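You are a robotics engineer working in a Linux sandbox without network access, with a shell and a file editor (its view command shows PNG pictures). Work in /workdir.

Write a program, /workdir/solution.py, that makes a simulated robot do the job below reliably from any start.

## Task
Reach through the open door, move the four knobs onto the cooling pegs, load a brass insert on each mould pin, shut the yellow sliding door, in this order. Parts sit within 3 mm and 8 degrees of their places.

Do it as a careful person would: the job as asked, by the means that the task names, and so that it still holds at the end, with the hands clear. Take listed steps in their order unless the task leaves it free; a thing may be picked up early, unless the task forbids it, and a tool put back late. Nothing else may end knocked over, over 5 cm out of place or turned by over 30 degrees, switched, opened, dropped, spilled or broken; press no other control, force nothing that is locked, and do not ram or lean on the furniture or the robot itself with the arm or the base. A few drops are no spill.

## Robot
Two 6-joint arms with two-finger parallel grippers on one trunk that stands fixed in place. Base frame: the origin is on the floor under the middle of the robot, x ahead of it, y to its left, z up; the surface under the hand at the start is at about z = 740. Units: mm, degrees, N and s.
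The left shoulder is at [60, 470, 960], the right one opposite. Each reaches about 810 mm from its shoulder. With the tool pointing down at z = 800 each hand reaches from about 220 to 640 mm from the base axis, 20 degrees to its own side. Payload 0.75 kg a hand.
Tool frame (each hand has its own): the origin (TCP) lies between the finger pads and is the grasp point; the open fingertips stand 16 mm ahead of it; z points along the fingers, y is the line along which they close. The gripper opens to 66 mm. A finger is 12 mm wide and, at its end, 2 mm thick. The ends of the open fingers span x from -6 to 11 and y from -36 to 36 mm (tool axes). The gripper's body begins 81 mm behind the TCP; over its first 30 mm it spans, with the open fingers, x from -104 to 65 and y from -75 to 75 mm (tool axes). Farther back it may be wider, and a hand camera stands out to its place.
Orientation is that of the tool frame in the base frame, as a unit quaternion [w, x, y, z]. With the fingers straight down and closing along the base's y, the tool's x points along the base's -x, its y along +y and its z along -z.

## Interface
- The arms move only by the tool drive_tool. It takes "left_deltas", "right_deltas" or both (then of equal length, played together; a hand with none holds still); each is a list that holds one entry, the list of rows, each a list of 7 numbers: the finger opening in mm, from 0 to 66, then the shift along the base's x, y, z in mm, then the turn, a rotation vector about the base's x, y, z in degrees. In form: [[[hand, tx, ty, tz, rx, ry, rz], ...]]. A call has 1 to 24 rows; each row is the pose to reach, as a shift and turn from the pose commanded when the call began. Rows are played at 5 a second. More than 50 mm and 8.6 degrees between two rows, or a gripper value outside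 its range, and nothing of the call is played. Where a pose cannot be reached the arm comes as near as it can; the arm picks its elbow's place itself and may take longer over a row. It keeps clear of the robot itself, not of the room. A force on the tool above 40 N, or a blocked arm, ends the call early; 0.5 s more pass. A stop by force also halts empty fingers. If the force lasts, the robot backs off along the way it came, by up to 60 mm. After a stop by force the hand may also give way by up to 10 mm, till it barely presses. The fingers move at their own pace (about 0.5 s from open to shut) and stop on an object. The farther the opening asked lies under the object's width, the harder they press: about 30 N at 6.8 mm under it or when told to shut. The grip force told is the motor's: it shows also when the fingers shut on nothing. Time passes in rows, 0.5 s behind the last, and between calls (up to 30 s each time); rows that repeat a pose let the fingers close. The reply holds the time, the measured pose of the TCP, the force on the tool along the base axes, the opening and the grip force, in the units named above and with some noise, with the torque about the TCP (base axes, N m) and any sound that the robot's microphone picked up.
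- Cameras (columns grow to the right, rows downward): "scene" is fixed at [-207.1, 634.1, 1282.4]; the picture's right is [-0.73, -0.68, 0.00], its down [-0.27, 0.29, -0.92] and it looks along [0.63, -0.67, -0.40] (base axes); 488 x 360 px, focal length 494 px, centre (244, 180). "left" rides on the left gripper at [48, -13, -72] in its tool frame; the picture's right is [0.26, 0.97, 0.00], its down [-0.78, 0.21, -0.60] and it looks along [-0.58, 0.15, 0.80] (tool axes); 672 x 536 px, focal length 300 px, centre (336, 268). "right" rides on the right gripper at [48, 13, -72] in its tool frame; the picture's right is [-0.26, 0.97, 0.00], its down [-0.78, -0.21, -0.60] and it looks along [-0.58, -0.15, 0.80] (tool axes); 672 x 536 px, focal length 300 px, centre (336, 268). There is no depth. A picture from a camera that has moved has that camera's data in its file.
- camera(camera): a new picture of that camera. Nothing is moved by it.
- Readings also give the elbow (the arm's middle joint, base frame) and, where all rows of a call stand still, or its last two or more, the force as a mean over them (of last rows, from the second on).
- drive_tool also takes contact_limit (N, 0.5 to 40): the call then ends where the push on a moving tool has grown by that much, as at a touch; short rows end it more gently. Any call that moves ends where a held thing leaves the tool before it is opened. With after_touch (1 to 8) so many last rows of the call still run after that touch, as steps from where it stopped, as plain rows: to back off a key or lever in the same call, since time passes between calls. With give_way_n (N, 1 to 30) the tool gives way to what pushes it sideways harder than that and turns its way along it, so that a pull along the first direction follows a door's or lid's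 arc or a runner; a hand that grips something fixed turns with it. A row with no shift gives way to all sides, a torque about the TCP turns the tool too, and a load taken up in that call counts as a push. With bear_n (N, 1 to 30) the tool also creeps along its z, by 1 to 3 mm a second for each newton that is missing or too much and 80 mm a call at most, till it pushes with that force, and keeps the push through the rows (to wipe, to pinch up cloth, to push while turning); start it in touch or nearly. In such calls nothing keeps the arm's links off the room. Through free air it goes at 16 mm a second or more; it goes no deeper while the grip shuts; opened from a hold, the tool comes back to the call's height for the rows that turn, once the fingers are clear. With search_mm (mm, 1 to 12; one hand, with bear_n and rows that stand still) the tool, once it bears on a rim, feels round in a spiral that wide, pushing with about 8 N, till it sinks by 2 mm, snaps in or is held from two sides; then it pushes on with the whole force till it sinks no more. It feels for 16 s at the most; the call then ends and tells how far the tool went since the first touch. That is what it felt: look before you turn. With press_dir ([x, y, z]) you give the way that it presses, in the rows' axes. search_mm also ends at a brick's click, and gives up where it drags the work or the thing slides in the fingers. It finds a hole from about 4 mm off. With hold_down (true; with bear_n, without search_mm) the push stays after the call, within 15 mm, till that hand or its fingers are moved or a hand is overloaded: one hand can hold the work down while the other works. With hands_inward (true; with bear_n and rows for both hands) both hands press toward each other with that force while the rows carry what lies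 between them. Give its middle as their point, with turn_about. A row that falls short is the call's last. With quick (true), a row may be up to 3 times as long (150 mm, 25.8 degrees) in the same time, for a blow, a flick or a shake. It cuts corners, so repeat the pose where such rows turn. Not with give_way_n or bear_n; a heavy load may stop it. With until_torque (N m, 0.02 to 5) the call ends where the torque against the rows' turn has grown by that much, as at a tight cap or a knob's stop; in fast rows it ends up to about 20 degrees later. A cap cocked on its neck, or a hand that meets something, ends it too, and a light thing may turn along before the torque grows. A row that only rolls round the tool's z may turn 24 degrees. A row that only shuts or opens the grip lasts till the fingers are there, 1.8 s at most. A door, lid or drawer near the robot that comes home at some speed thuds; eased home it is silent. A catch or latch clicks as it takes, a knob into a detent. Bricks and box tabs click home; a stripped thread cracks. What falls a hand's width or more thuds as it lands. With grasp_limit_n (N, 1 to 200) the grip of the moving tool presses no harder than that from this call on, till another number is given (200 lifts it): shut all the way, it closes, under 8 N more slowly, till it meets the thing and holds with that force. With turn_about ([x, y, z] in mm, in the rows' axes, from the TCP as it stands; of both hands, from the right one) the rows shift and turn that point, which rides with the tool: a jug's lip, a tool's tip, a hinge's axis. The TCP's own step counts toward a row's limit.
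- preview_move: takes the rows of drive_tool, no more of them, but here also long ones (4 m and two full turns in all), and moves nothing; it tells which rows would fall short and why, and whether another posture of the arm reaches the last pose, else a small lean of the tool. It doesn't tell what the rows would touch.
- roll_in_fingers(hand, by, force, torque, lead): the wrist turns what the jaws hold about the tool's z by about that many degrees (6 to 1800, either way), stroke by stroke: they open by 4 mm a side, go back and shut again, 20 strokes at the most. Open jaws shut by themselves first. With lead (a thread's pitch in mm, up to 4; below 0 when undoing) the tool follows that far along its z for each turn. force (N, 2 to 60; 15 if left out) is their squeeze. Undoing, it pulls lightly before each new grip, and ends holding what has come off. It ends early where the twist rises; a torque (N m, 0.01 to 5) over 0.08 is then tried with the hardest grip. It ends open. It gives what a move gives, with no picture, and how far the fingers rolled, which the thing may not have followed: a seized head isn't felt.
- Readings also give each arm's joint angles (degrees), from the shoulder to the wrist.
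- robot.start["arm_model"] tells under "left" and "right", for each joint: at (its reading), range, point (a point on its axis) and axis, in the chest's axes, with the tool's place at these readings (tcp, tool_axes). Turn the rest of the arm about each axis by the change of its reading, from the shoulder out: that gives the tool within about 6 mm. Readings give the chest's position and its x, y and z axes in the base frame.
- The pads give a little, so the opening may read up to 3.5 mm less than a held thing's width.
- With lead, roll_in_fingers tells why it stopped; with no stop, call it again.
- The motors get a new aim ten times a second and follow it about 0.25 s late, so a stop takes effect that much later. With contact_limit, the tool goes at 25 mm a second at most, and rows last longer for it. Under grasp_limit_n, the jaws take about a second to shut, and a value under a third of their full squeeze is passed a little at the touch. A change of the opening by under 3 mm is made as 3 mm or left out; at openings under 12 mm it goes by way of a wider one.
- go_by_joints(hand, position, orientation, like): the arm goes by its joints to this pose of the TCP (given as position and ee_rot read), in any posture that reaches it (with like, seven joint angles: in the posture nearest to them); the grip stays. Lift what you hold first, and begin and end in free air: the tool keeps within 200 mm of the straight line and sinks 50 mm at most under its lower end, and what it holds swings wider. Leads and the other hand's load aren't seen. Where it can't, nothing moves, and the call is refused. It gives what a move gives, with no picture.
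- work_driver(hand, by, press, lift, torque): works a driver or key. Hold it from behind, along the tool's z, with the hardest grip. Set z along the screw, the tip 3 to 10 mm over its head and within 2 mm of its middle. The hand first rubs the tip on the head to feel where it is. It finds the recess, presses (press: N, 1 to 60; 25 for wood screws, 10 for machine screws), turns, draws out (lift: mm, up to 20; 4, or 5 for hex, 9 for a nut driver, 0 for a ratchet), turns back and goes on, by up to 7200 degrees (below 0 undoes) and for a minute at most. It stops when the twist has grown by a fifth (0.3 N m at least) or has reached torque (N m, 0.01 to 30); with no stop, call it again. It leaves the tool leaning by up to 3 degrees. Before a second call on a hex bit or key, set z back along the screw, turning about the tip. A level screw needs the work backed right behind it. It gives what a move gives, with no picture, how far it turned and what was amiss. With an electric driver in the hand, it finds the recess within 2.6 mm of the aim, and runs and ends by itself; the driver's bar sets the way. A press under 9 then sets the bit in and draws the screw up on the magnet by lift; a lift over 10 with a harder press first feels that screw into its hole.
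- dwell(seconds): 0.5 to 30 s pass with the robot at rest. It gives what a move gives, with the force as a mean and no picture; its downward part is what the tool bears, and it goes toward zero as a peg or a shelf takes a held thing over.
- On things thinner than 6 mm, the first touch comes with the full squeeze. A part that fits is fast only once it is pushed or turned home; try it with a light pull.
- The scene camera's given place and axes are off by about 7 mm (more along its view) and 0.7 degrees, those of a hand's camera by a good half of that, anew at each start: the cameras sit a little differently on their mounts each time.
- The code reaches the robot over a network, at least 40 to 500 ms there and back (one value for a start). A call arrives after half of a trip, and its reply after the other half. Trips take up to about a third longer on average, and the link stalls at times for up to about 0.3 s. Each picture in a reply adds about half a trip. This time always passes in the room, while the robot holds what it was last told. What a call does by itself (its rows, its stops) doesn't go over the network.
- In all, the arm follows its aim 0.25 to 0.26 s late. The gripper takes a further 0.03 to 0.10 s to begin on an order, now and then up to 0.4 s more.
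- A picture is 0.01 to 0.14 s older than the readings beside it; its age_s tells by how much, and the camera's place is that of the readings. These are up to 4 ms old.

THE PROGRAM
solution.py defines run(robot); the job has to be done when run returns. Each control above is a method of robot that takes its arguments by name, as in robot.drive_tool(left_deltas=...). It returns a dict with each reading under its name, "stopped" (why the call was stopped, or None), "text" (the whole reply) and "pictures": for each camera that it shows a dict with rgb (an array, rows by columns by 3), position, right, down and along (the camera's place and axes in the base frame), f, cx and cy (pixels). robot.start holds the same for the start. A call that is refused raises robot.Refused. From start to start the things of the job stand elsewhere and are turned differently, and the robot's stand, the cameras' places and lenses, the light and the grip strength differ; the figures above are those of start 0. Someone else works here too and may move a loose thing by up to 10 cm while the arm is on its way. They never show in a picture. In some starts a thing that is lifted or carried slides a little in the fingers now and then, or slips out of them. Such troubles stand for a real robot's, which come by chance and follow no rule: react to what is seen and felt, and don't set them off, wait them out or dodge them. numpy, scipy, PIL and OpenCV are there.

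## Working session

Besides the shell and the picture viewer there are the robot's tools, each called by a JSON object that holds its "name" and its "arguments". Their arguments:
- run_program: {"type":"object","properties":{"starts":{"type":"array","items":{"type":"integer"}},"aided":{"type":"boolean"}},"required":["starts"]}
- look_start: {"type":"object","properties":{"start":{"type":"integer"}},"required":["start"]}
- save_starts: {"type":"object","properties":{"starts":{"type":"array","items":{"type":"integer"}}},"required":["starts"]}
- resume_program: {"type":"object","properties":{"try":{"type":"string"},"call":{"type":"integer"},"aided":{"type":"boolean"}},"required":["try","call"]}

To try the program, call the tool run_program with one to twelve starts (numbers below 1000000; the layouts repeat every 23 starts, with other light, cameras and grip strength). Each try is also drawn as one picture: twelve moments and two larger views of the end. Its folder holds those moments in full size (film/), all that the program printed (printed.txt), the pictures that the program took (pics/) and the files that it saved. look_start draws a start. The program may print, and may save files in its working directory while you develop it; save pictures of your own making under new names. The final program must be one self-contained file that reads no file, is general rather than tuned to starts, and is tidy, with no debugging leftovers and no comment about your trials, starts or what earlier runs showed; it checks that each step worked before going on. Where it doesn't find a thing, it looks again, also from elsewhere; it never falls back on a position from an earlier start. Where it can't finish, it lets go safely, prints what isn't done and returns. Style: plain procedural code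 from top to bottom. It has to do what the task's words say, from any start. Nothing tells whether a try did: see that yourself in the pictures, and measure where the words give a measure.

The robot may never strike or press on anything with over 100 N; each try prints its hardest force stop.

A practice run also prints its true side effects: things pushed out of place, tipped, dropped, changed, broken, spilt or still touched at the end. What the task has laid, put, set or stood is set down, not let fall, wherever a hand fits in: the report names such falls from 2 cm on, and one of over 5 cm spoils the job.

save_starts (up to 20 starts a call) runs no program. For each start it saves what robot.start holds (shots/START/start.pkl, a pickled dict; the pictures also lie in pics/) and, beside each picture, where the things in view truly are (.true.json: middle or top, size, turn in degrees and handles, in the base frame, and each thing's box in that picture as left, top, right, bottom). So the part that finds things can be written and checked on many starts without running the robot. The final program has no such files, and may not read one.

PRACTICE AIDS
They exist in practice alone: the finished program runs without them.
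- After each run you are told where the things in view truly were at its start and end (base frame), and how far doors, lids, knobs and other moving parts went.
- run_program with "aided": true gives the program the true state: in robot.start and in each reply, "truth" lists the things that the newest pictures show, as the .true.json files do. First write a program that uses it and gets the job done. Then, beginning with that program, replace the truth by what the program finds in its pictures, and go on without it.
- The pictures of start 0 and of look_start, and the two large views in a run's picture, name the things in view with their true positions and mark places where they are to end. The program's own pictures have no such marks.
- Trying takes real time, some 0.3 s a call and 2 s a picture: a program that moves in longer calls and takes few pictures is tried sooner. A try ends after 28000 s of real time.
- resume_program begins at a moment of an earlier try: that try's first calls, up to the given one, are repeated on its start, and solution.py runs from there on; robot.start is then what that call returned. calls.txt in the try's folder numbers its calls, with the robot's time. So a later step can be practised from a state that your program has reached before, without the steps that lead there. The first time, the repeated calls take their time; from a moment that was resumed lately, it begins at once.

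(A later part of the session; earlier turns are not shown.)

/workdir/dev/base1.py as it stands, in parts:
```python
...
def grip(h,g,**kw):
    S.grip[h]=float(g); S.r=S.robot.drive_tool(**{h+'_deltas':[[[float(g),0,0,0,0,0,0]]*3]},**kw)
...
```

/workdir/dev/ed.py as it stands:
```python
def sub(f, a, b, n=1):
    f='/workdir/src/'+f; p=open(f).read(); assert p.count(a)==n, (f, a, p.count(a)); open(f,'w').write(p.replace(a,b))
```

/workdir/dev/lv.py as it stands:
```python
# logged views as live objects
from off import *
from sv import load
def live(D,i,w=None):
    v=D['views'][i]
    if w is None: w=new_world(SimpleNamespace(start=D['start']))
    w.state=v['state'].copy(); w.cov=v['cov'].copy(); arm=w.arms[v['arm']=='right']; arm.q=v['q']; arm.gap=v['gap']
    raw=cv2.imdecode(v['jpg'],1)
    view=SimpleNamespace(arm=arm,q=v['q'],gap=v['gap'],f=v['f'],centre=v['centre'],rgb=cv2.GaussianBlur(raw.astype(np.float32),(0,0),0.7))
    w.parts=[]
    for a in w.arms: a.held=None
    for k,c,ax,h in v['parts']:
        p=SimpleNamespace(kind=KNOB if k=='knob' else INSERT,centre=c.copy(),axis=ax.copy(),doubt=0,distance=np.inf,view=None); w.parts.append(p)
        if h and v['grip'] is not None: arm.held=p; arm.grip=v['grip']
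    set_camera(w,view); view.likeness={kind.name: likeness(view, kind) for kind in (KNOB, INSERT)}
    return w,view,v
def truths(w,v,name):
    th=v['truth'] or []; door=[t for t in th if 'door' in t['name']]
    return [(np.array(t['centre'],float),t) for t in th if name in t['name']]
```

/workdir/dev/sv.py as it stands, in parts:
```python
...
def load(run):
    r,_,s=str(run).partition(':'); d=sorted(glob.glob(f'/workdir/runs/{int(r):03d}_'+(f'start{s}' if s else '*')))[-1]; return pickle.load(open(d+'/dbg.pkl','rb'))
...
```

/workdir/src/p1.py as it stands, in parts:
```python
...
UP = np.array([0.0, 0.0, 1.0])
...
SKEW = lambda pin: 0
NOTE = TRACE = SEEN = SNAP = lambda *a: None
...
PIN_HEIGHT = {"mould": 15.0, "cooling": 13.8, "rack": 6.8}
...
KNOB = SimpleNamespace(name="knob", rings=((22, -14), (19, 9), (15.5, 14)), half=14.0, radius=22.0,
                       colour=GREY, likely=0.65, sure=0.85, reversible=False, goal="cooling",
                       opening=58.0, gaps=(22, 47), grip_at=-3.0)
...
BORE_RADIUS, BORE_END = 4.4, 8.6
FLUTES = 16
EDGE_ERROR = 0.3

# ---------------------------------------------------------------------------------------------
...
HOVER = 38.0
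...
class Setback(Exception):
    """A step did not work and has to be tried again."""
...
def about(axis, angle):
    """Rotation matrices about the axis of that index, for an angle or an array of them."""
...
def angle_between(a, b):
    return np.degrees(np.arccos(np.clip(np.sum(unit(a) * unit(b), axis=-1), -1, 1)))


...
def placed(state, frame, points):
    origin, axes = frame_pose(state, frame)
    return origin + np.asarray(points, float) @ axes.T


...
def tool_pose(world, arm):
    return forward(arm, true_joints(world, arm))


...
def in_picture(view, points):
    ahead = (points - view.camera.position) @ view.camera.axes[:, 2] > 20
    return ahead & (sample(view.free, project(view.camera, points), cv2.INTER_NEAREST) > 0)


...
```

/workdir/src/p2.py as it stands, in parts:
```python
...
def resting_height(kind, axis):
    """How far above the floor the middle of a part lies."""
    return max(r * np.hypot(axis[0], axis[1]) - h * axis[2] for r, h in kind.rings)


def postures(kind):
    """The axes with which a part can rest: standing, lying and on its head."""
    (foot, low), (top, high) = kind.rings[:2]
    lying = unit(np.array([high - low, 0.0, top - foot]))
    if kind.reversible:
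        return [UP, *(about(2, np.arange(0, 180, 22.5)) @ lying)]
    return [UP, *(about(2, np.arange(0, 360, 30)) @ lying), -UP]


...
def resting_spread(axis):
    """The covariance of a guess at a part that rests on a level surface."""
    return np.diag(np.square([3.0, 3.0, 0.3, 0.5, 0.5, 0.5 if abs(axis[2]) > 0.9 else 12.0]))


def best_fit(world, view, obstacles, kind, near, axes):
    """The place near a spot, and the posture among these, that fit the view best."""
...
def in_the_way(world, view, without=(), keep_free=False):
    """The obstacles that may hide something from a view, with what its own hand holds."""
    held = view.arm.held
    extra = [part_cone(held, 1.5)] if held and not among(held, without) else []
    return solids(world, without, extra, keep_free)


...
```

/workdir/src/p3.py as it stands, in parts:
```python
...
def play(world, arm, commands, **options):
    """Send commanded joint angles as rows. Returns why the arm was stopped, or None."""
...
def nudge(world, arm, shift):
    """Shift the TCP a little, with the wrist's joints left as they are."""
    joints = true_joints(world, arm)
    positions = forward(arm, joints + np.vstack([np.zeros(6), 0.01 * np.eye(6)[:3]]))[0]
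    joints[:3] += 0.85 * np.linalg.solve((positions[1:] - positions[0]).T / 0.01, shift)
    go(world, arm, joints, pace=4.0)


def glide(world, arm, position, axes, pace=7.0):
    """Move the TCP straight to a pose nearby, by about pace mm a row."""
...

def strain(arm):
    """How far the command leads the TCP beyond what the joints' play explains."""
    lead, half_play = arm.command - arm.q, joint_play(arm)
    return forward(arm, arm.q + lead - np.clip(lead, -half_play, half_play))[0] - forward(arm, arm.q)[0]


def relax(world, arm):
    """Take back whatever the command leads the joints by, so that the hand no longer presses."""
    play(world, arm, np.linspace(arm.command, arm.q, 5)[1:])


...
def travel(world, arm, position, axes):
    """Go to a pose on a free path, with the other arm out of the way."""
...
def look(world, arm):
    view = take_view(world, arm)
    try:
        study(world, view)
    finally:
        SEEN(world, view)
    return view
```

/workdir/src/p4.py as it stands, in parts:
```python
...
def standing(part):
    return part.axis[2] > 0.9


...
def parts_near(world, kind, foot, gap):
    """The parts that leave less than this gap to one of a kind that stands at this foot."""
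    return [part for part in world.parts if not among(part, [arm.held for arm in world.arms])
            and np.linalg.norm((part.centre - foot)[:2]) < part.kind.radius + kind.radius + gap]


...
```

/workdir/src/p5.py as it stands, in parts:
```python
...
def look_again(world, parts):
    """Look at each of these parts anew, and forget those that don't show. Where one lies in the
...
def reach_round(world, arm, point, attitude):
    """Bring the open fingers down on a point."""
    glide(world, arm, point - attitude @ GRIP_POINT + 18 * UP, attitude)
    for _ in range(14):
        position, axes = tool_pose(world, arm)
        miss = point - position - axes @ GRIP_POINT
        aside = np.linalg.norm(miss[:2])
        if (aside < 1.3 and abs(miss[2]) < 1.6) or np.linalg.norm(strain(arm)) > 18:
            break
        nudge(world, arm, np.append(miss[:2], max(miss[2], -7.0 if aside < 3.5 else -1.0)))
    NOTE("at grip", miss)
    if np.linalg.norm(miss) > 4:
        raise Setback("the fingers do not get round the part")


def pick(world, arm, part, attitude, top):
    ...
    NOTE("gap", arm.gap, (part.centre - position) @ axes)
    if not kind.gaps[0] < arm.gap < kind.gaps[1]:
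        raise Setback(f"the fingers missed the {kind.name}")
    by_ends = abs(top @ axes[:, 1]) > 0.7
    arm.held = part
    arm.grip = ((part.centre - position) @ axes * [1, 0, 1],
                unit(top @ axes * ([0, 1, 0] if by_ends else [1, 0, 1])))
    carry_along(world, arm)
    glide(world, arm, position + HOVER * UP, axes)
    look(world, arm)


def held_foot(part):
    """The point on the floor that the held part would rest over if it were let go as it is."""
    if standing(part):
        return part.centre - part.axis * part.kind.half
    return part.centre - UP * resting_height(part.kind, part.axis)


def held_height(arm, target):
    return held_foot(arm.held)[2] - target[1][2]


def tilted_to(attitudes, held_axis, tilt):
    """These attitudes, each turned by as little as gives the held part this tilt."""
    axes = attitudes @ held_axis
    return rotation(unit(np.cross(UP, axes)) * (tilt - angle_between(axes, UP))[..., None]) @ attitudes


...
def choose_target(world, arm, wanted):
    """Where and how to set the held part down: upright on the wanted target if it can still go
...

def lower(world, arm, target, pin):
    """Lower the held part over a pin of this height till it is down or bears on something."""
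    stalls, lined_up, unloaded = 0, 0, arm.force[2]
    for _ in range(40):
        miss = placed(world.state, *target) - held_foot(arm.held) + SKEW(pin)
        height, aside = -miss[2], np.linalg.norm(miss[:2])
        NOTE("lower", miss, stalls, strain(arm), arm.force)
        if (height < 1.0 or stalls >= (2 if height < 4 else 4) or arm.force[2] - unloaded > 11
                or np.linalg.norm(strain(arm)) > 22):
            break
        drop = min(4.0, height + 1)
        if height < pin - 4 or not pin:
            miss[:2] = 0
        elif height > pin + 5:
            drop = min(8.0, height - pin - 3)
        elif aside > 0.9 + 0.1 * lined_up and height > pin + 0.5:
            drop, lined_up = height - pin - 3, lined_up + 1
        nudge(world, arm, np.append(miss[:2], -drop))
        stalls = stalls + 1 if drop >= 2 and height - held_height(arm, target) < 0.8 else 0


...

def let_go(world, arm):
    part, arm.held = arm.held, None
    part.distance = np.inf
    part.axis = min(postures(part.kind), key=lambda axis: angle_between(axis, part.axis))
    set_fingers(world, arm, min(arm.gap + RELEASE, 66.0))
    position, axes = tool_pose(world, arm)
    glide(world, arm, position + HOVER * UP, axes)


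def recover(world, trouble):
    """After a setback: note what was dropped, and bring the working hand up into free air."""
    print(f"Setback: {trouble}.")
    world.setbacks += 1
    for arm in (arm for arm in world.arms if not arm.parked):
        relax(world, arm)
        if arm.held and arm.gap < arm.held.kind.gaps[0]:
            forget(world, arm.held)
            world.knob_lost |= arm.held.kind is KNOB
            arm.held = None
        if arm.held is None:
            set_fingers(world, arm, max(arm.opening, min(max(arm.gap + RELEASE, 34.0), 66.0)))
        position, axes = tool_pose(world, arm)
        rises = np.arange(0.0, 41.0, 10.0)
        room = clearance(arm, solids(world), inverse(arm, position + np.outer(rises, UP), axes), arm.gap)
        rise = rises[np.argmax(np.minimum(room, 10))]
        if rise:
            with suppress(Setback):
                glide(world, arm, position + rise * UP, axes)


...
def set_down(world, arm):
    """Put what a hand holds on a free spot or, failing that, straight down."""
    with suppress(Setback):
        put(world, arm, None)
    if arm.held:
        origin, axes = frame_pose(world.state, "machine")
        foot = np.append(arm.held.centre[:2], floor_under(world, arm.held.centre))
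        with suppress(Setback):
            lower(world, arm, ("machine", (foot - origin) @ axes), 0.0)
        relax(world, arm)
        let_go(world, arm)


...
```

```bash
cd /workdir; awk -F'[][]' '$2<=345' runs/016_start0/printed.txt | grep -v "view.*I4$" | cut -c1-250
```

```text
[118] put ('cooling', (-193.0, -155.0, 752.0)) 0.0 [ 0.3 -0.1 -0.9]
[121] view 0 right 115/135 0/0 79/79 0/0 0/0 K4 I4 held [ 1.8 -0.7  7. ] -19.3 -0.1 score 1.21 shown 1.00 ERR [ 0.5 -1.  -0.2] tilt 1 2
[123] view 1 right 106/123 0/0 46/46 0/0 0/0 K4 I4 held [ 2.  -0.6  6.8] -19.4 -0.1 score 1.19 shown 1.00 ERR [-0.1 -0.5 -0.1] tilt 1 1
[123] lower [  3.7  -1.8 -30.9] 0 [-0.2 -0.6 -0.3] [-0.2  0.7  2.1]
[124] lower [  1.1   0.1 -24.7] 0 [-0.1 -1.1  0.1] [-1.9 -2.   0.8]
[125] lower [ -0.1   0.1 -17.5] 0 [ 0.4 -0.1  0.2] [-1.7 -4.1  0.8]
[126] lower [  0.    0.8 -15.2] 0 [0.8 1.3 0.9] [-1.9 -3.1  2.6]
[127] lower [ -1.7  -0.9 -14.8] 1 [-0.3  0.2  0. ] [-2.7 -5.5 11.4]
[128] lower [ -0.3  -0.4 -15.1] 0 [-0.6  0.4  0. ] [ 3.3  3.9 -0.1]
[129] lower [ -0.8  -0.3 -14.6] 1 [-0.2  1.   0.3] [-3.  -5.1 12.7]
[130] lower [ -1.9  -0.1 -12.8] 0 [-1.8  1.  -0.1] [-3.  -7.5 18.6]
[132]    the right tool went since the first touch: [-4.2, 0.2, -4.1] | stopped in row 3 (right hand): it sank and bears again, or is held from two sides; the commanded pose is now the measured one
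[132] felt [-1.1  0.8 -8.2] [-1.   0.1  5.7]
[132] lower [-1.1  0.8 -8.2] 0 [0. 0. 0.] [-1.   0.1  5.7]
[133] lower [-1.2  0.8 -8.1] 1 [-0.3  0.1 -3.1] [-5.1 -7.  13.6]
[134] lower [-1.2  0.7 -7. ] 0 [ 0.3  1.5 -0.3] [ -6.  -10.8  20.4]
[136] view 2 right 114/132 0/0 38/38 0/0 0/0 K4 I4 held [ 0.1 -0.3  6.2] -36.2 -0.3 score 1.38 shown 1.00 ERR [ 0.1 -0.6  1.2] tilt 16 13
[136] down [ 1.3 -0.8 -6.8] [-3.6 -3.8  4.9]
Setback: the knob has turned in the fingers.
[138] put ('cooling', (-193.0, -155.0, 752.0)) 0.0 [-0.  -0.6 -0.8]
[140] view 3 right 11/16 0/0 45/45 0/0 0/0 K4 I4 held [ 0.2 -0.3  5.9] -36.2 -0.2 score 0.75 shown 1.00 ERR [0.2 1.2 1.4] tilt 1 6
[142] view 4 right 12/18 0/0 28/28 0/0 0/0 K4 I4 held [ 0.5 -0.3  5.5] -36.1 -0.3 score 0.85 shown 1.00 ERR [0.5 0.7 1.7] tilt 0 5
[142] lower [ -1.7   1.7 -25.7] 0 [-2.  -2.3 -1.2] [-1.4  0.9  1.8]
[143] lower [ -0.1  -0.1 -18.7] 0 [-0.1 -0.1  0.1] [-2.8 -3.8  2.2]
[144] lower [  0.4  -0.4 -16.5] 0 [ 0.1  0.3 -0.2] [-3.6 -5.3  3.8]
[145] lower [  0.5  -0.4 -16.2] 1 [ 1.2  1.3 -1.2] [-6.6 -7.4 10.4]
[146] lower [  0.4  -0.2 -15.6] 2 [ 1.5  1.  -4. ] [-7.5 -6.8 15.3]
[148]    the right tool went since the first touch: [0.1, -0.5, -10.4] | stopped in row 3 (right hand): it sank and bears again, or is held from two sides; the commanded pose is now the measured one
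[148] felt [ 1.3 -1.8 -3. ] [0.2 1.4 3. ]
[148] lower [ 1.3 -1.8 -3. ] 0 [0. 0. 0.] [0.2 1.4 3. ]
[149] lower [ 1.3 -1.7 -2.9] 1 [ 0.3  0.6 -0.5] [-4.2 -5.7  9.5]
[150] lower [ 1.1 -1.8 -2.8] 2 [ 0.8  2.1 -1.6] [-5.6 -6.8 15.1]
[152] view 5 right 6/7 0/0 27/28 0/0 0/0 K4 I4 held [-1.2 -1.   8.1] -37.1 -0.2 score 0.94 shown 0.78 ERR [-0.4  0.1  0.8] tilt 2 1
[152] down [ 0.1 -0.2 -0.8] [-1.4 -4.2  4.2]
[155] job 9.0 right knob [514.5  32.4 849. ] [-0. -0.  1.] ('cooling', (-193.0, -295.0, 752.0)) [ 0.4  0.4 -0.8]
[164] at grip [-0.6  1.   1.3]
[167] gap 41.9 [-0.4  2.   7.4]
[169] view 9 right 58/79 74/77 0/0 0/0 0/0 K4 I4 held [-0.5 -0.1  6.9] -34.5 0.1 score 0.82 shown 1.00 ERR [-0.6 -0.6  0.1] tilt 1 0
[169] put ('cooling', (-193.0, -295.0, 752.0)) 0.0 [ 0.4 -0.4 -0.8]
[173] view 10 right 0/0 0/0 44/44 0/0 0/0 K4 I4 held [-0.3 -0.4  7.2] -35.3 -0.1 score 0.87 shown 1.00 ERR [ 0.4 -1.6  0.3] tilt 0 1
[175] view 11 right 0/0 0/0 23/24 0/0 0/0 K4 I4 held [-0.3 -0.4  7.1] -35.9 -0.2 score 0.96 shown 1.00 ERR [ 0.6 -1.2  0.9] tilt 1 1
[175] lower [  0.5  -3.5 -25.9] 0 [-0.  0.  0.] [-2.5 -1.9  1.8]
[176] lower [  0.2   1.4 -19.5] 0 [1.2 2.  0.8] [-2.3 -2.5  1.4]
[177] lower [ -0.3  -0.1 -17.1] 0 [-0.2 -0.1  0.2] [-1.2 -1.9  0.8]
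[178] lower [ -0.2   0.3 -15.6] 0 [-0. -0. -0.] [-3.6 -4.3  8.6]
[179] lower [ -0.6   0.4 -15. ] 1 [-0.4  1.2 -0.9] [-5.2 -4.5 16.8]
[181]    the right tool went since the first touch: [-3.2, 1.8, -10.2] | stopped in row 3 (right hand): it sank and bears again, or is held from two sides; the commanded pose is now the measured one
[181] felt [ 0.8  1.2 -5. ] [-0.2  1.8  1.3]
[181] lower [ 0.8  1.2 -5. ] 0 [0. 0. 0.] [-0.2  1.8  1.3]
[182] lower [ 0.7  1.3 -2.8] 0 [-0.  0. -0.] [-3.2 -2.7 11.5]
[183] lower [ 0.7  1.  -2.3] 1 [ 0.4  0.3 -1.3] [-5.6 -3.9 19. ]
[185] view 12 right 0/0 0/0 18/18 0/0 0/0 K4 I4 held [-0.4 -0.4  6.8] -37.0 -0.3 score 0.69 shown 1.00 ERR [ 0.3 -0.2  0.4] tilt 3 2
[185] down [ 0.4 -0.2 -1.4] [-2.4 -2.1  9.1]
[195] job 0.3 right insert [302.2   0.  749. ] [-0.  0.  1.] ('mould', (-42.2, -43.6, 835.0)) [ 0.1  0.2 -1. ]
[205] at grip [ 0.4 -0.1  0.7]
[208] gap 14.0 [ 2.   0.4 11.1]
[210] view 19 right 74/106 3/6 8/8 11/12 2/6 K4 I4 held [ 0.9 -0.2  8.9] -14.6 -0.1 score 1.15 shown 1.00 ERR [-0.8 -2.5  0.8] tilt 1 0
[210] put ('mould', (-42.2, -43.6, 835.0)) 0.0 [ 0.2  0.2 -1. ]
[213] view 20 right 102/189 117/128 0/0 0/0 65/72 K4 I4 held [ 0.1 -0.4  9.7] -12.5 0.2 score 1.32 shown 1.00 ERR [-0.9 -0.3  0.1] tilt 2 1
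[215] view 21 right 91/163 97/108 0/0 0/0 50/62 K4 I4 held [-0.2 -0.5 10. ] -12.0 0.6 score 1.31 shown 1.00 ERR [-0.5 -0.7 -0.4] tilt 1 1
[215] lower [  1.9   0.7 -30.6] 0 [-0.1  1.4  0.2] [-5.1 -6.9 -0.6]
[216] lower [ -0.4   0.8 -23.4] 0 [-0.1 -0.5 -0.1] [-4.4 -5.2  0.3]
[217] lower [ -1.    0.3 -19.6] 0 [-0.5  0.2 -0.1] [-3.9 -4.4  0.9]
[218] lower [ -0.2   0.6 -17.7] 0 [-0.7  0.5 -0.1] [1.9 0.8 1.8]
[219] lower [  0.1  -0.9 -15.4] 0 [-0.3 -0.3  0.4] [-2.8 -3.   1.3]
[220] lower [ -0.7  -0.6 -14. ] 0 [-0.6 -0.7  0.2] [-1.6 -1.5  1.8]
[221] lower [ 1.6  0.9 -9.5] 0 [-0.9 -1.5 -0.4] [1.3 2.4 1.5]
[222] lower [ 1.8  0.8 -6.6] 0 [-0.5 -1.4  0.5] [0.2 0.9 2.4]
[223] lower [ 1.9  0.9 -1.9] 0 [-0.4 -1.3 -0.2] [0.  0.9 2.4]
[224] lower [ 1.7  1.2 -0.7] 0 [-0.4 -0.8  0.2] [-2.  -0.9  1.9]
[226] view 22 right 86/147 73/86 0/0 0/0 28/39 K4 I4 held [-0.  -0.4 10.1] -12.8 0.5 score 1.21 shown 1.00 ERR [-0.2 -0.7 -0.1] tilt 2 3
[226] down [-0.2  0.   0.1] [1.6 2.1 1.1]
[229] job 2.1 left insert [274.5 312.1 749. ] [-0. -0.  1.] ('mould', (-42.2, 43.6, 835.0)) [-0.2 -0.2 -1. ]
[239] at grip [ 0.6 -0.2 -0.1]
[242] gap 14.0 [ 5.1 -0.2 12.3]
[244] view 26 left 0/0 0/0 0/0 5/5 0/0 K4 I4 held [ 4.5  0.5 12.7] -15.2 -0.4 score 1.16 shown 1.00 ERR [-1.8 -1.1 -0.7] tilt 2 1
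[244] put ('mould', (-42.2, 43.6, 835.0)) 0.0 [ 0.2 -0.2 -1. ]
[248] view 27 left 82/170 114/122 14/14 0/0 0/0 K4 I4 held [ 4.4  0.6 13. ] -15.3 -0.8 score 1.20 shown 1.00 ERR [ 0.3 -1.4 -1.5] tilt 2 3
[250] view 28 left 79/164 115/127 12/12 0/0 0/0 K4 I4 held [ 4.3  0.6 13.1] -15.3 -1.1 score 1.14 shown 1.00 ERR [ 0.7 -1.2 -1.7] tilt 0 1
[250] lower [ -3.8   1.4 -25.3] 0 [ 0.5  0.7 -0.4] [ 4.9 -8.  -0.9]
[251] lower [ -0.1   0.6 -20.5] 0 [-0.2  0.3 -2.3] [ 0.2 -1.   2.3]
[252] lower [  0.9   0.3 -19.3] 0 [ 0.2  1.  -4. ] [ 0.9 -0.5  1.6]
[253] lower [  0.9  -0.2 -15.5] 0 [ 0.8  0.9 -1. ] [-5.   5.4 -0.7]
[254] lower [  0.3   0.5 -12.2] 0 [1.6 1.1 0.1] [-5.5  6.8 -0.4]
[255] lower [ -1.    1.5 -12.5] 1 [ 1.3  1.7 -3.4] [-1.2 -0.3  1.6]
[256] lower [ -1.1   1.3 -12.1] 2 [-0.1  2.9 -6.8] [-0.7 -1.   7.8]
[257] lower [ -1.1   1.2 -12.1] 3 [ -1.1   3.9 -10.2] [ 1.1 -1.9 11.6]
[259]    the left tool went since the first touch: [-13.7, -0.5, -13.9] | stopped in row 3 (left hand): it sank and bears again, or is held from two sides; the commanded pose is now the measured one
[259] felt [13.5  4.5  2. ] [ 3.4 -2.7 -0.1]
[259] lower [13.5  4.5  2. ] 0 [0. 0. 0.] [ 3.4 -2.7 -0.1]
[261] view 29 left 85/141 104/111 15/15 0/0 0/0 K4 I4 held [ 4.3  0.7 13.2] -15.8 -1.3 score 1.28 shown 1.00 ERR [-0.  -0.9 -1.5] tilt 1 1
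[261] down [13.9  4.8  1.5] [ 2.7 -1.4  0.2]
[264] job 1.6 right insert [411.   26.7 844. ] [-0.  0.  1.] ('mould', (42.2, -43.6, 835.0)) [ 0.3  0.3 -0.9]
[275] at grip [-0.3 -0.4 -0.2]
[278] gap 14.3 [ 3.2  0.9 11.6]
[280] view 33 right 54/98 143/154 0/0 0/0 72/75 K4 I4 held [ 1.7 -0.2 10.2] -22.9 0.1 score 1.22 shown 1.00 ERR [-1.1 -0.7 -0.4] tilt 1 2
[280] put ('mould', (42.2, -43.6, 835.0)) 0.0 [ 0.3  0.3 -0.9]
[282] view 34 right 85/107 150/152 0/0 0/0 0/0 K4 I4 held [ 1.1 -0.5 11.3] -22.9 0.3 score 1.34 shown 1.00 ERR [ 0.3 -0.3 -1.4] tilt 0 1
[284] view 35 right 88/94 118/118 0/0 0/0 0/0 K4 I4 held [ 1.  -0.5 11.5] -22.7 0.5 score 1.34 shown 1.00 ERR [ 0.7 -0.3 -1.8] tilt 0 1
[284] lower [ -2.2  -1.7 -27.2] 0 [-0.8  0.8 -0.7] [ 0.4 -0.6  1.7]
[285] lower [  1.1  -0.7 -17.3] 0 [-0.  0.  0.] [-1.9 -2.3  0.4]
[286] lower [  1.3   0.2 -16.2] 0 [1.  0.1 0.5] [-4.8 -4.3  0. ]
[287] lower [ -0.7  -1.2 -19.4] 0 [ 0.6 -0.2  0.2] [-1.7 -1.9 -2.1]
[288] lower [ -0.5   0.4 -17.4] 0 [0.  0.  0.5] [ 6.   5.7 -1.3]
[289] lower [ -0.7   0.1 -13.1] 0 [-0.1  0.1 -0. ] [-5.6 -6.1  3. ]
[290] lower [ -0.9  -0.1 -13.1] 1 [-0.7  0.1 -3. ] [-5.3 -5.9  4.8]
[291] lower [ -1.2  -0.5 -13.1] 2 [-1.5 -0.  -6.2] [ 0.  -1.3  8.3]
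[292] lower [ -1.3  -0.9 -13.2] 3 [-2.4 -0.7 -9.6] [-3.  -3.6  9.9]
[293] lower [ -1.4  -1.  -13. ] 4 [ -3.5  -1.4 -12.7] [ 1.8  0.9 14.3]
[295]    the right tool went since the first touch: [-0.7, -1.0, 0.1]
[295] felt [-1.2 -1.9  0.2] [ 4.9  6.8 11.5]
[295] lower [-1.2 -1.9  0.2] 0 [0. 0. 0.] [ 4.9  6.8 11.5]
[297] view 36 right 58/64 52/59 0/0 0/0 0/0 K4 I4 held [ 0.8 -0.6 11.4] -29.6 0.5 score 1.04 shown 1.00 ERR [ 0.4  0.1 -1.5] tilt 5 3
[297] down [-0.2 -0.1  0.4] [ 5.1  5.8 11.9]
[300] job 1.1 left insert [384.4  53.8 763. ] [-0. -0.  1.] ('mould', (-42.2, 43.6, 835.0)) [ 0.3 -0.1 -0.9]
[309] at grip [-0.6  0.4 -1.2]
[312] gap 15.0 [ 3.9  0.7 14.5]
[314] view 40 left 50/101 51/65 0/0 0/0 3/3 K4 I4 held [ 3.7  0.5 14.6] -19.1 0.1 score 1.25 shown 1.00 ERR [ 0.2  0.2 -1.3] tilt 1 0
[314] put ('mould', (-42.2, 43.6, 835.0)) 0.0 [ 0.2 -0.3 -0.9]
[317] view 41 left 75/159 156/174 19/19 0/0 0/0 K4 I4 held [ 3.5  0.5 15.1] -19.1 -0.1 score 1.29 shown 1.00 ERR [ 0.1 -1.9 -0.8] tilt 1 2
[319] view 42 left 79/164 120/127 8/8 0/0 0/0 K4 I4 held [ 3.4  0.6 15.2] -18.9 -0.1 score 1.28 shown 1.00 ERR [ 0.5 -1.8 -0.8] tilt 1 1
[319] lower [  0.4  -2.9 -29.2] 0 [-1.7 -1.3 -0.6] [ 0.8 -1.2  1.7]
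[320] lower [ -0.5  -1.1 -22.9] 0 [-0.9 -3.6  0.8] [-3.3  4.9 -0.3]
[321] lower [ -0.6   0.6 -18.9] 0 [-0.5 -3.8  0.9] [-4.7  6.3 -0.7]
[322] lower [ -0.4   0.6 -16. ] 0 [-1.6 -2.5  0.3] [-2.7  3.  -0.3]
[323] lower [  0.3  -0.  -13.1] 0 [-1.2 -2.7  0.4] [-1.   1.4  1.6]
[324] lower [ 0.2 -1.  -9.9] 0 [-0.5 -3.3  1.3] [-5.2  7.2  2. ]
[325] lower [ 0.5 -1.7 -5.5] 0 [-0.2 -3.5  1.5] [-4.1  4.1  0.5]
[326] lower [-0.1 -1.4 -3.1] 0 [-0.6 -3.3  1.7] [-3.8  6.   2.3]
[327] lower [ 0.2 -2.   1.4] 0 [-1.2 -3.   0.5] [-5.3  7.4  0.9]
[329] view 43 left 82/167 65/76 0/0 0/0 0/0 K4 I4 held [ 3.3  0.6 15.4] -19.2 -0.3 score 1.28 shown 1.00 ERR [ 0.6 -2.2 -1. ] tilt 3 3
[329] down [-1.3  0.5 -0.1] [-1.  -0.2 -2.4]
[332] job 11.3 left insert [360.  144.3 747.8] [ 1. -0.  0.] ('mould', (42.2, 43.6, 835.0)) [ 0.6 -0.  -0.8]
[340] at grip [ 0.1 -0.7 -1.1]
[343] gap 14.0 [ 4.7  0.  14.1]
[345] view 47 left 32/63 11/11 0/0 22/22 23/23 K4 I4 held [ 4.1  0.4 14.4] -52.0 0.1 score 0.81 shown 1.00 ERR [-0.8 -0.4 -0.5] tilt 91 90
[345] put ('mould', (42.2, 43.6, 835.0)) 0.0 [ 0.8  0.1 -0.6]
Done.
real 300 cpu 31
```

```bash
cd /workdir/dev; python3 - <<'E'
from ed import sub
p=open('/workdir/src/p5.py').read()
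a=p.index('def lower('); b=p.index('def let_go')
new='''def lower(world, arm, target, pin, unloaded):
    """Lower the held part over a pin of this height till it is down or bears on something, which
    shows as an upward force above the unloaded reading."""
    stalls, lined_up = 0, 0
    for _ in range(40):
        miss = held_miss(world, arm, target) + SKEW(pin)
        height, aside = -miss[2], np.linalg.norm(miss[:2])
        NOTE("lower", miss, stalls, strain(arm), arm.force)
        if height < 1.0 or stalls >= (2 if height < 4 else 4) or arm.force[2] - unloaded > 8:
            break
        drop = min(3.0 if height > pin - 1 else 4.0, height + 1)
        if height < pin - 4 or not pin:
            miss[:2] = 0
        elif height > pin + 5:
            drop = min(8.0, height - pin - 3)
        elif aside > 0.9 + 0.1 * lined_up and height > pin + 0.5:
            drop, lined_up = height - pin - 3, lined_up + 1
        nudge(world, arm, np.append(miss[:2], -drop))
        stalls = stalls + 1 if drop >= 2 and height + held_miss(world, arm, target)[2] < 0.8 else 0


def seat(world, arm, target, pin):
    """Lower the held part onto its target. Where it stays on the pin's tip, it bears on that
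    lightly and circles till it sinks."""
    unloaded = arm.force[2]
    lower(world, arm, target, pin, unloaded)
    if -held_miss(world, arm, target)[2] > max(pin - 5, 5):
        relax(world, arm)
        play(world, arm, [arm.command] * 3, bear_n=6.0, search_mm=5.0 if pin else 1.0, press_dir=[0, 0, -1])
        arm.command = arm.q.copy()
        NOTE("felt", held_miss(world, arm, target), arm.force)
        lower(world, arm, target, 0.0, unloaded)
    relax(world, arm)


def lift(world, arm, rise):
    position, axes = tool_pose(world, arm)
    glide(world, arm, position + rise * UP, axes)


def put(world, arm, wanted):
    part = arm.held
    target, attitude, tilt = choose_target(world, arm, wanted)
    NOTE("put", target, tilt, attitude[:, 2])
    pin = PIN_HEIGHT.get(target[0], 0.0)

    def above(axes, height):
        rest = resting_height(part.kind, axes @ arm.grip[1])
        return placed(world.state, *target) + UP * (rest + height) - axes @ arm.grip[0]

    travel(world, arm, above(attitude, HOVER + 6), attitude)
    look(world, arm)
    if parts_near(world, part.kind, placed(world.state, *target), 3):
        raise Setback(f"something is in the {part.kind.name}'s place")
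    for _ in range(4):
        if abs(angle_between(part.axis, UP) - tilt) > 20:
            raise Setback(f"the {part.kind.name} has turned in the fingers")
        attitude = tilted_to(tool_pose(world, arm)[1], arm.grip[1], tilt)
        glide(world, arm, above(attitude, pin + 13), attitude)
        look(world, arm)
        seat(world, arm, target, pin)
        look(world, arm)
        miss = held_miss(world, arm, target)
        NOTE("down", miss, arm.force)
        if (miss[2] > -5 and np.linalg.norm(miss[:2]) < (5 if pin else 20)
                and abs(angle_between(part.axis, UP) - tilt) < 14):
            break
        lift(world, arm, max(pin + 10 + miss[2], 5.0))
    else:
        raise Setback(f"the {part.kind.name} does not go down")
    let_go(world, arm)
    world.detours = 0 if pin else world.detours + 1
    if look(world, arm) is not part.view:
        look_again(world, [part])


'''
open('/workdir/src/p5.py','w').write(p[:a]+new+p[b:])
sub('p5.py','''    if -held_miss(world, arm, target)[2] > max(pin - 5, 5):
        relax(world, arm)
        play(world, arm, [arm.command] * 3, bear_n=6.0, search_mm=5.0 if pin else 1.0, press_dir=[0, 0, -1])
''','''    if pin and -held_miss(world, arm, target)[2] > pin - 5:
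        relax(world, arm)
        play(world, arm, [arm.command] * 3, bear_n=6.0, search_mm=5.0, press_dir=[0.0, 0.0, -1.0])
''')
sub('p5.py','''def held_foot(part):
    """The point on the floor that the held part would rest over if it were let go as it is."""
    if standing(part):
        return part.centre - part.axis * part.kind.half
    return part.centre - UP * resting_height(part.kind, part.axis)


def held_height(arm, target):
    return held_foot(arm.held)[2] - target[1][2]
''','''def held_miss(world, arm, target):
    """The shift that would bring the held part to rest on a target."""
    part = arm.held
    to_middle = part.axis * part.kind.half if standing(part) else UP * resting_height(part.kind, part.axis)
    return placed(world.state, *target) + to_middle - part.centre
''')
sub('p5.py','''    position, axes = tool_pose(world, arm)
    glide(world, arm, position + HOVER * UP, axes)
''','''    lift(world, arm, HOVER)
''')
sub('p5.py','''    glide(world, arm, position + HOVER * UP, axes)
''','''    lift(world, arm, HOVER)
''')
sub('p5.py','''                glide(world, arm, position + rise * UP, axes)
''','''                lift(world, arm, rise)
''')
sub('p5.py','''def lift(world, arm, rise):
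    position, axes = tool_pose(world, arm)
    glide(world, arm, position + rise * UP, axes)


''','')
sub('p3.py','''def strain(arm):''','''def lift(world, arm, rise):
    position, axes = tool_pose(world, arm)
    glide(world, arm, position + rise * UP, axes)


def strain(arm):''')
sub('p5.py','''            lower(world, arm, ("machine", (foot - origin) @ axes), 0.0)
''','''            lift(world, arm, -min(30.0, (arm.held.centre - foot)[2] - arm.held.kind.radius))
            lower(world, arm, ("machine", (foot - origin) @ axes), 0.0, arm.force[2])
''')
sub('p5.py','''            lift(world, arm, -min(30.0, (arm.held.centre - foot)[2] - arm.held.kind.radius))
''','')
sub('p2.py','''    """The axes with which a part can rest: standing, lying and on its head."""''','''    """The axes with which a part can rest: standing, lying, leaning on a pin and on its head."""''')
sub('p2.py','''    return [UP, *(about(2, np.arange(0, 360, 30)) @ lying), -UP]''','''    turns = about(2, np.arange(0, 360, 30))
    return [UP, *(turns @ lying), *(turns @ about(1, LEANING) @ UP), -UP]''')
sub('p2.py','''    """The covariance of a guess at a part that rests on a level surface."""
''','''    """The covariance of a guess at a part that rests on a level surface or leans on something."""
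    if 0.5 < axis[2] < 0.98:
        return np.diag(np.square([3.0, 3.0, 1.5, 7.0, 7.0, 7.0]))
''')
sub('p1.py','FLUTES = 16\n','FLUTES = 16\nLEANING = 32.0\n')
E
cat > t36.py <<'E'
from lv import *
D=load('15:0'); w=None
for i in (27,28,29,30,48,49,61,62,63):
    w,view,v=live(D,i,w); w.parts=[p for p in w.parts if np.linalg.norm(p.centre-[290,-308,770])>30]
    c=np.array([290,-308,770.])
    if not in_picture(view,c[None])[0]: print(i,'out'); continue
    f=best_fit(w,view,in_the_way(w,view,('pins',)),KNOB,c,postures(KNOB)); print(i,f.centre,f.axis,round(angle_between(f.axis,UP)),'%.2f %.2f'%(f.score,f.shown))
E
python3 t36.py; cd ..; ./build.sh
```

```text
27 [ 290.7 -313.5  775.8] [ 0.5 -0.2  0.9] 31 1.35 0.93
28 [ 290.4 -309.7  766. ] [ 0. -0.  1.] 0 0.58 1.00
29 [ 291.1 -312.8  775.6] [ 0.5 -0.3  0.8] 33 1.49 1.00
30 [ 292.4 -312.3  775.5] [-0.2 -0.4  0.9] 27 0.69 0.55
48 [ 292.7 -311.3  775.9] [ 0.5 -0.3  0.8] 33 1.53 1.00
49 [ 290.3 -310.4  775.6] [-0.5 -0.3  0.8] 32 0.65 0.53
61 [ 293.  -310.6  775.8] [ 0.5 -0.3  0.8] 34 1.55 1.00
62 [ 293.6 -310.9  775.3] [ 0.5 -0.2  0.8] 32 1.36 1.00
63 [ 293.7 -311.5  775.5] [ 0.5 -0.2  0.9] 30 1.51 1.00
```

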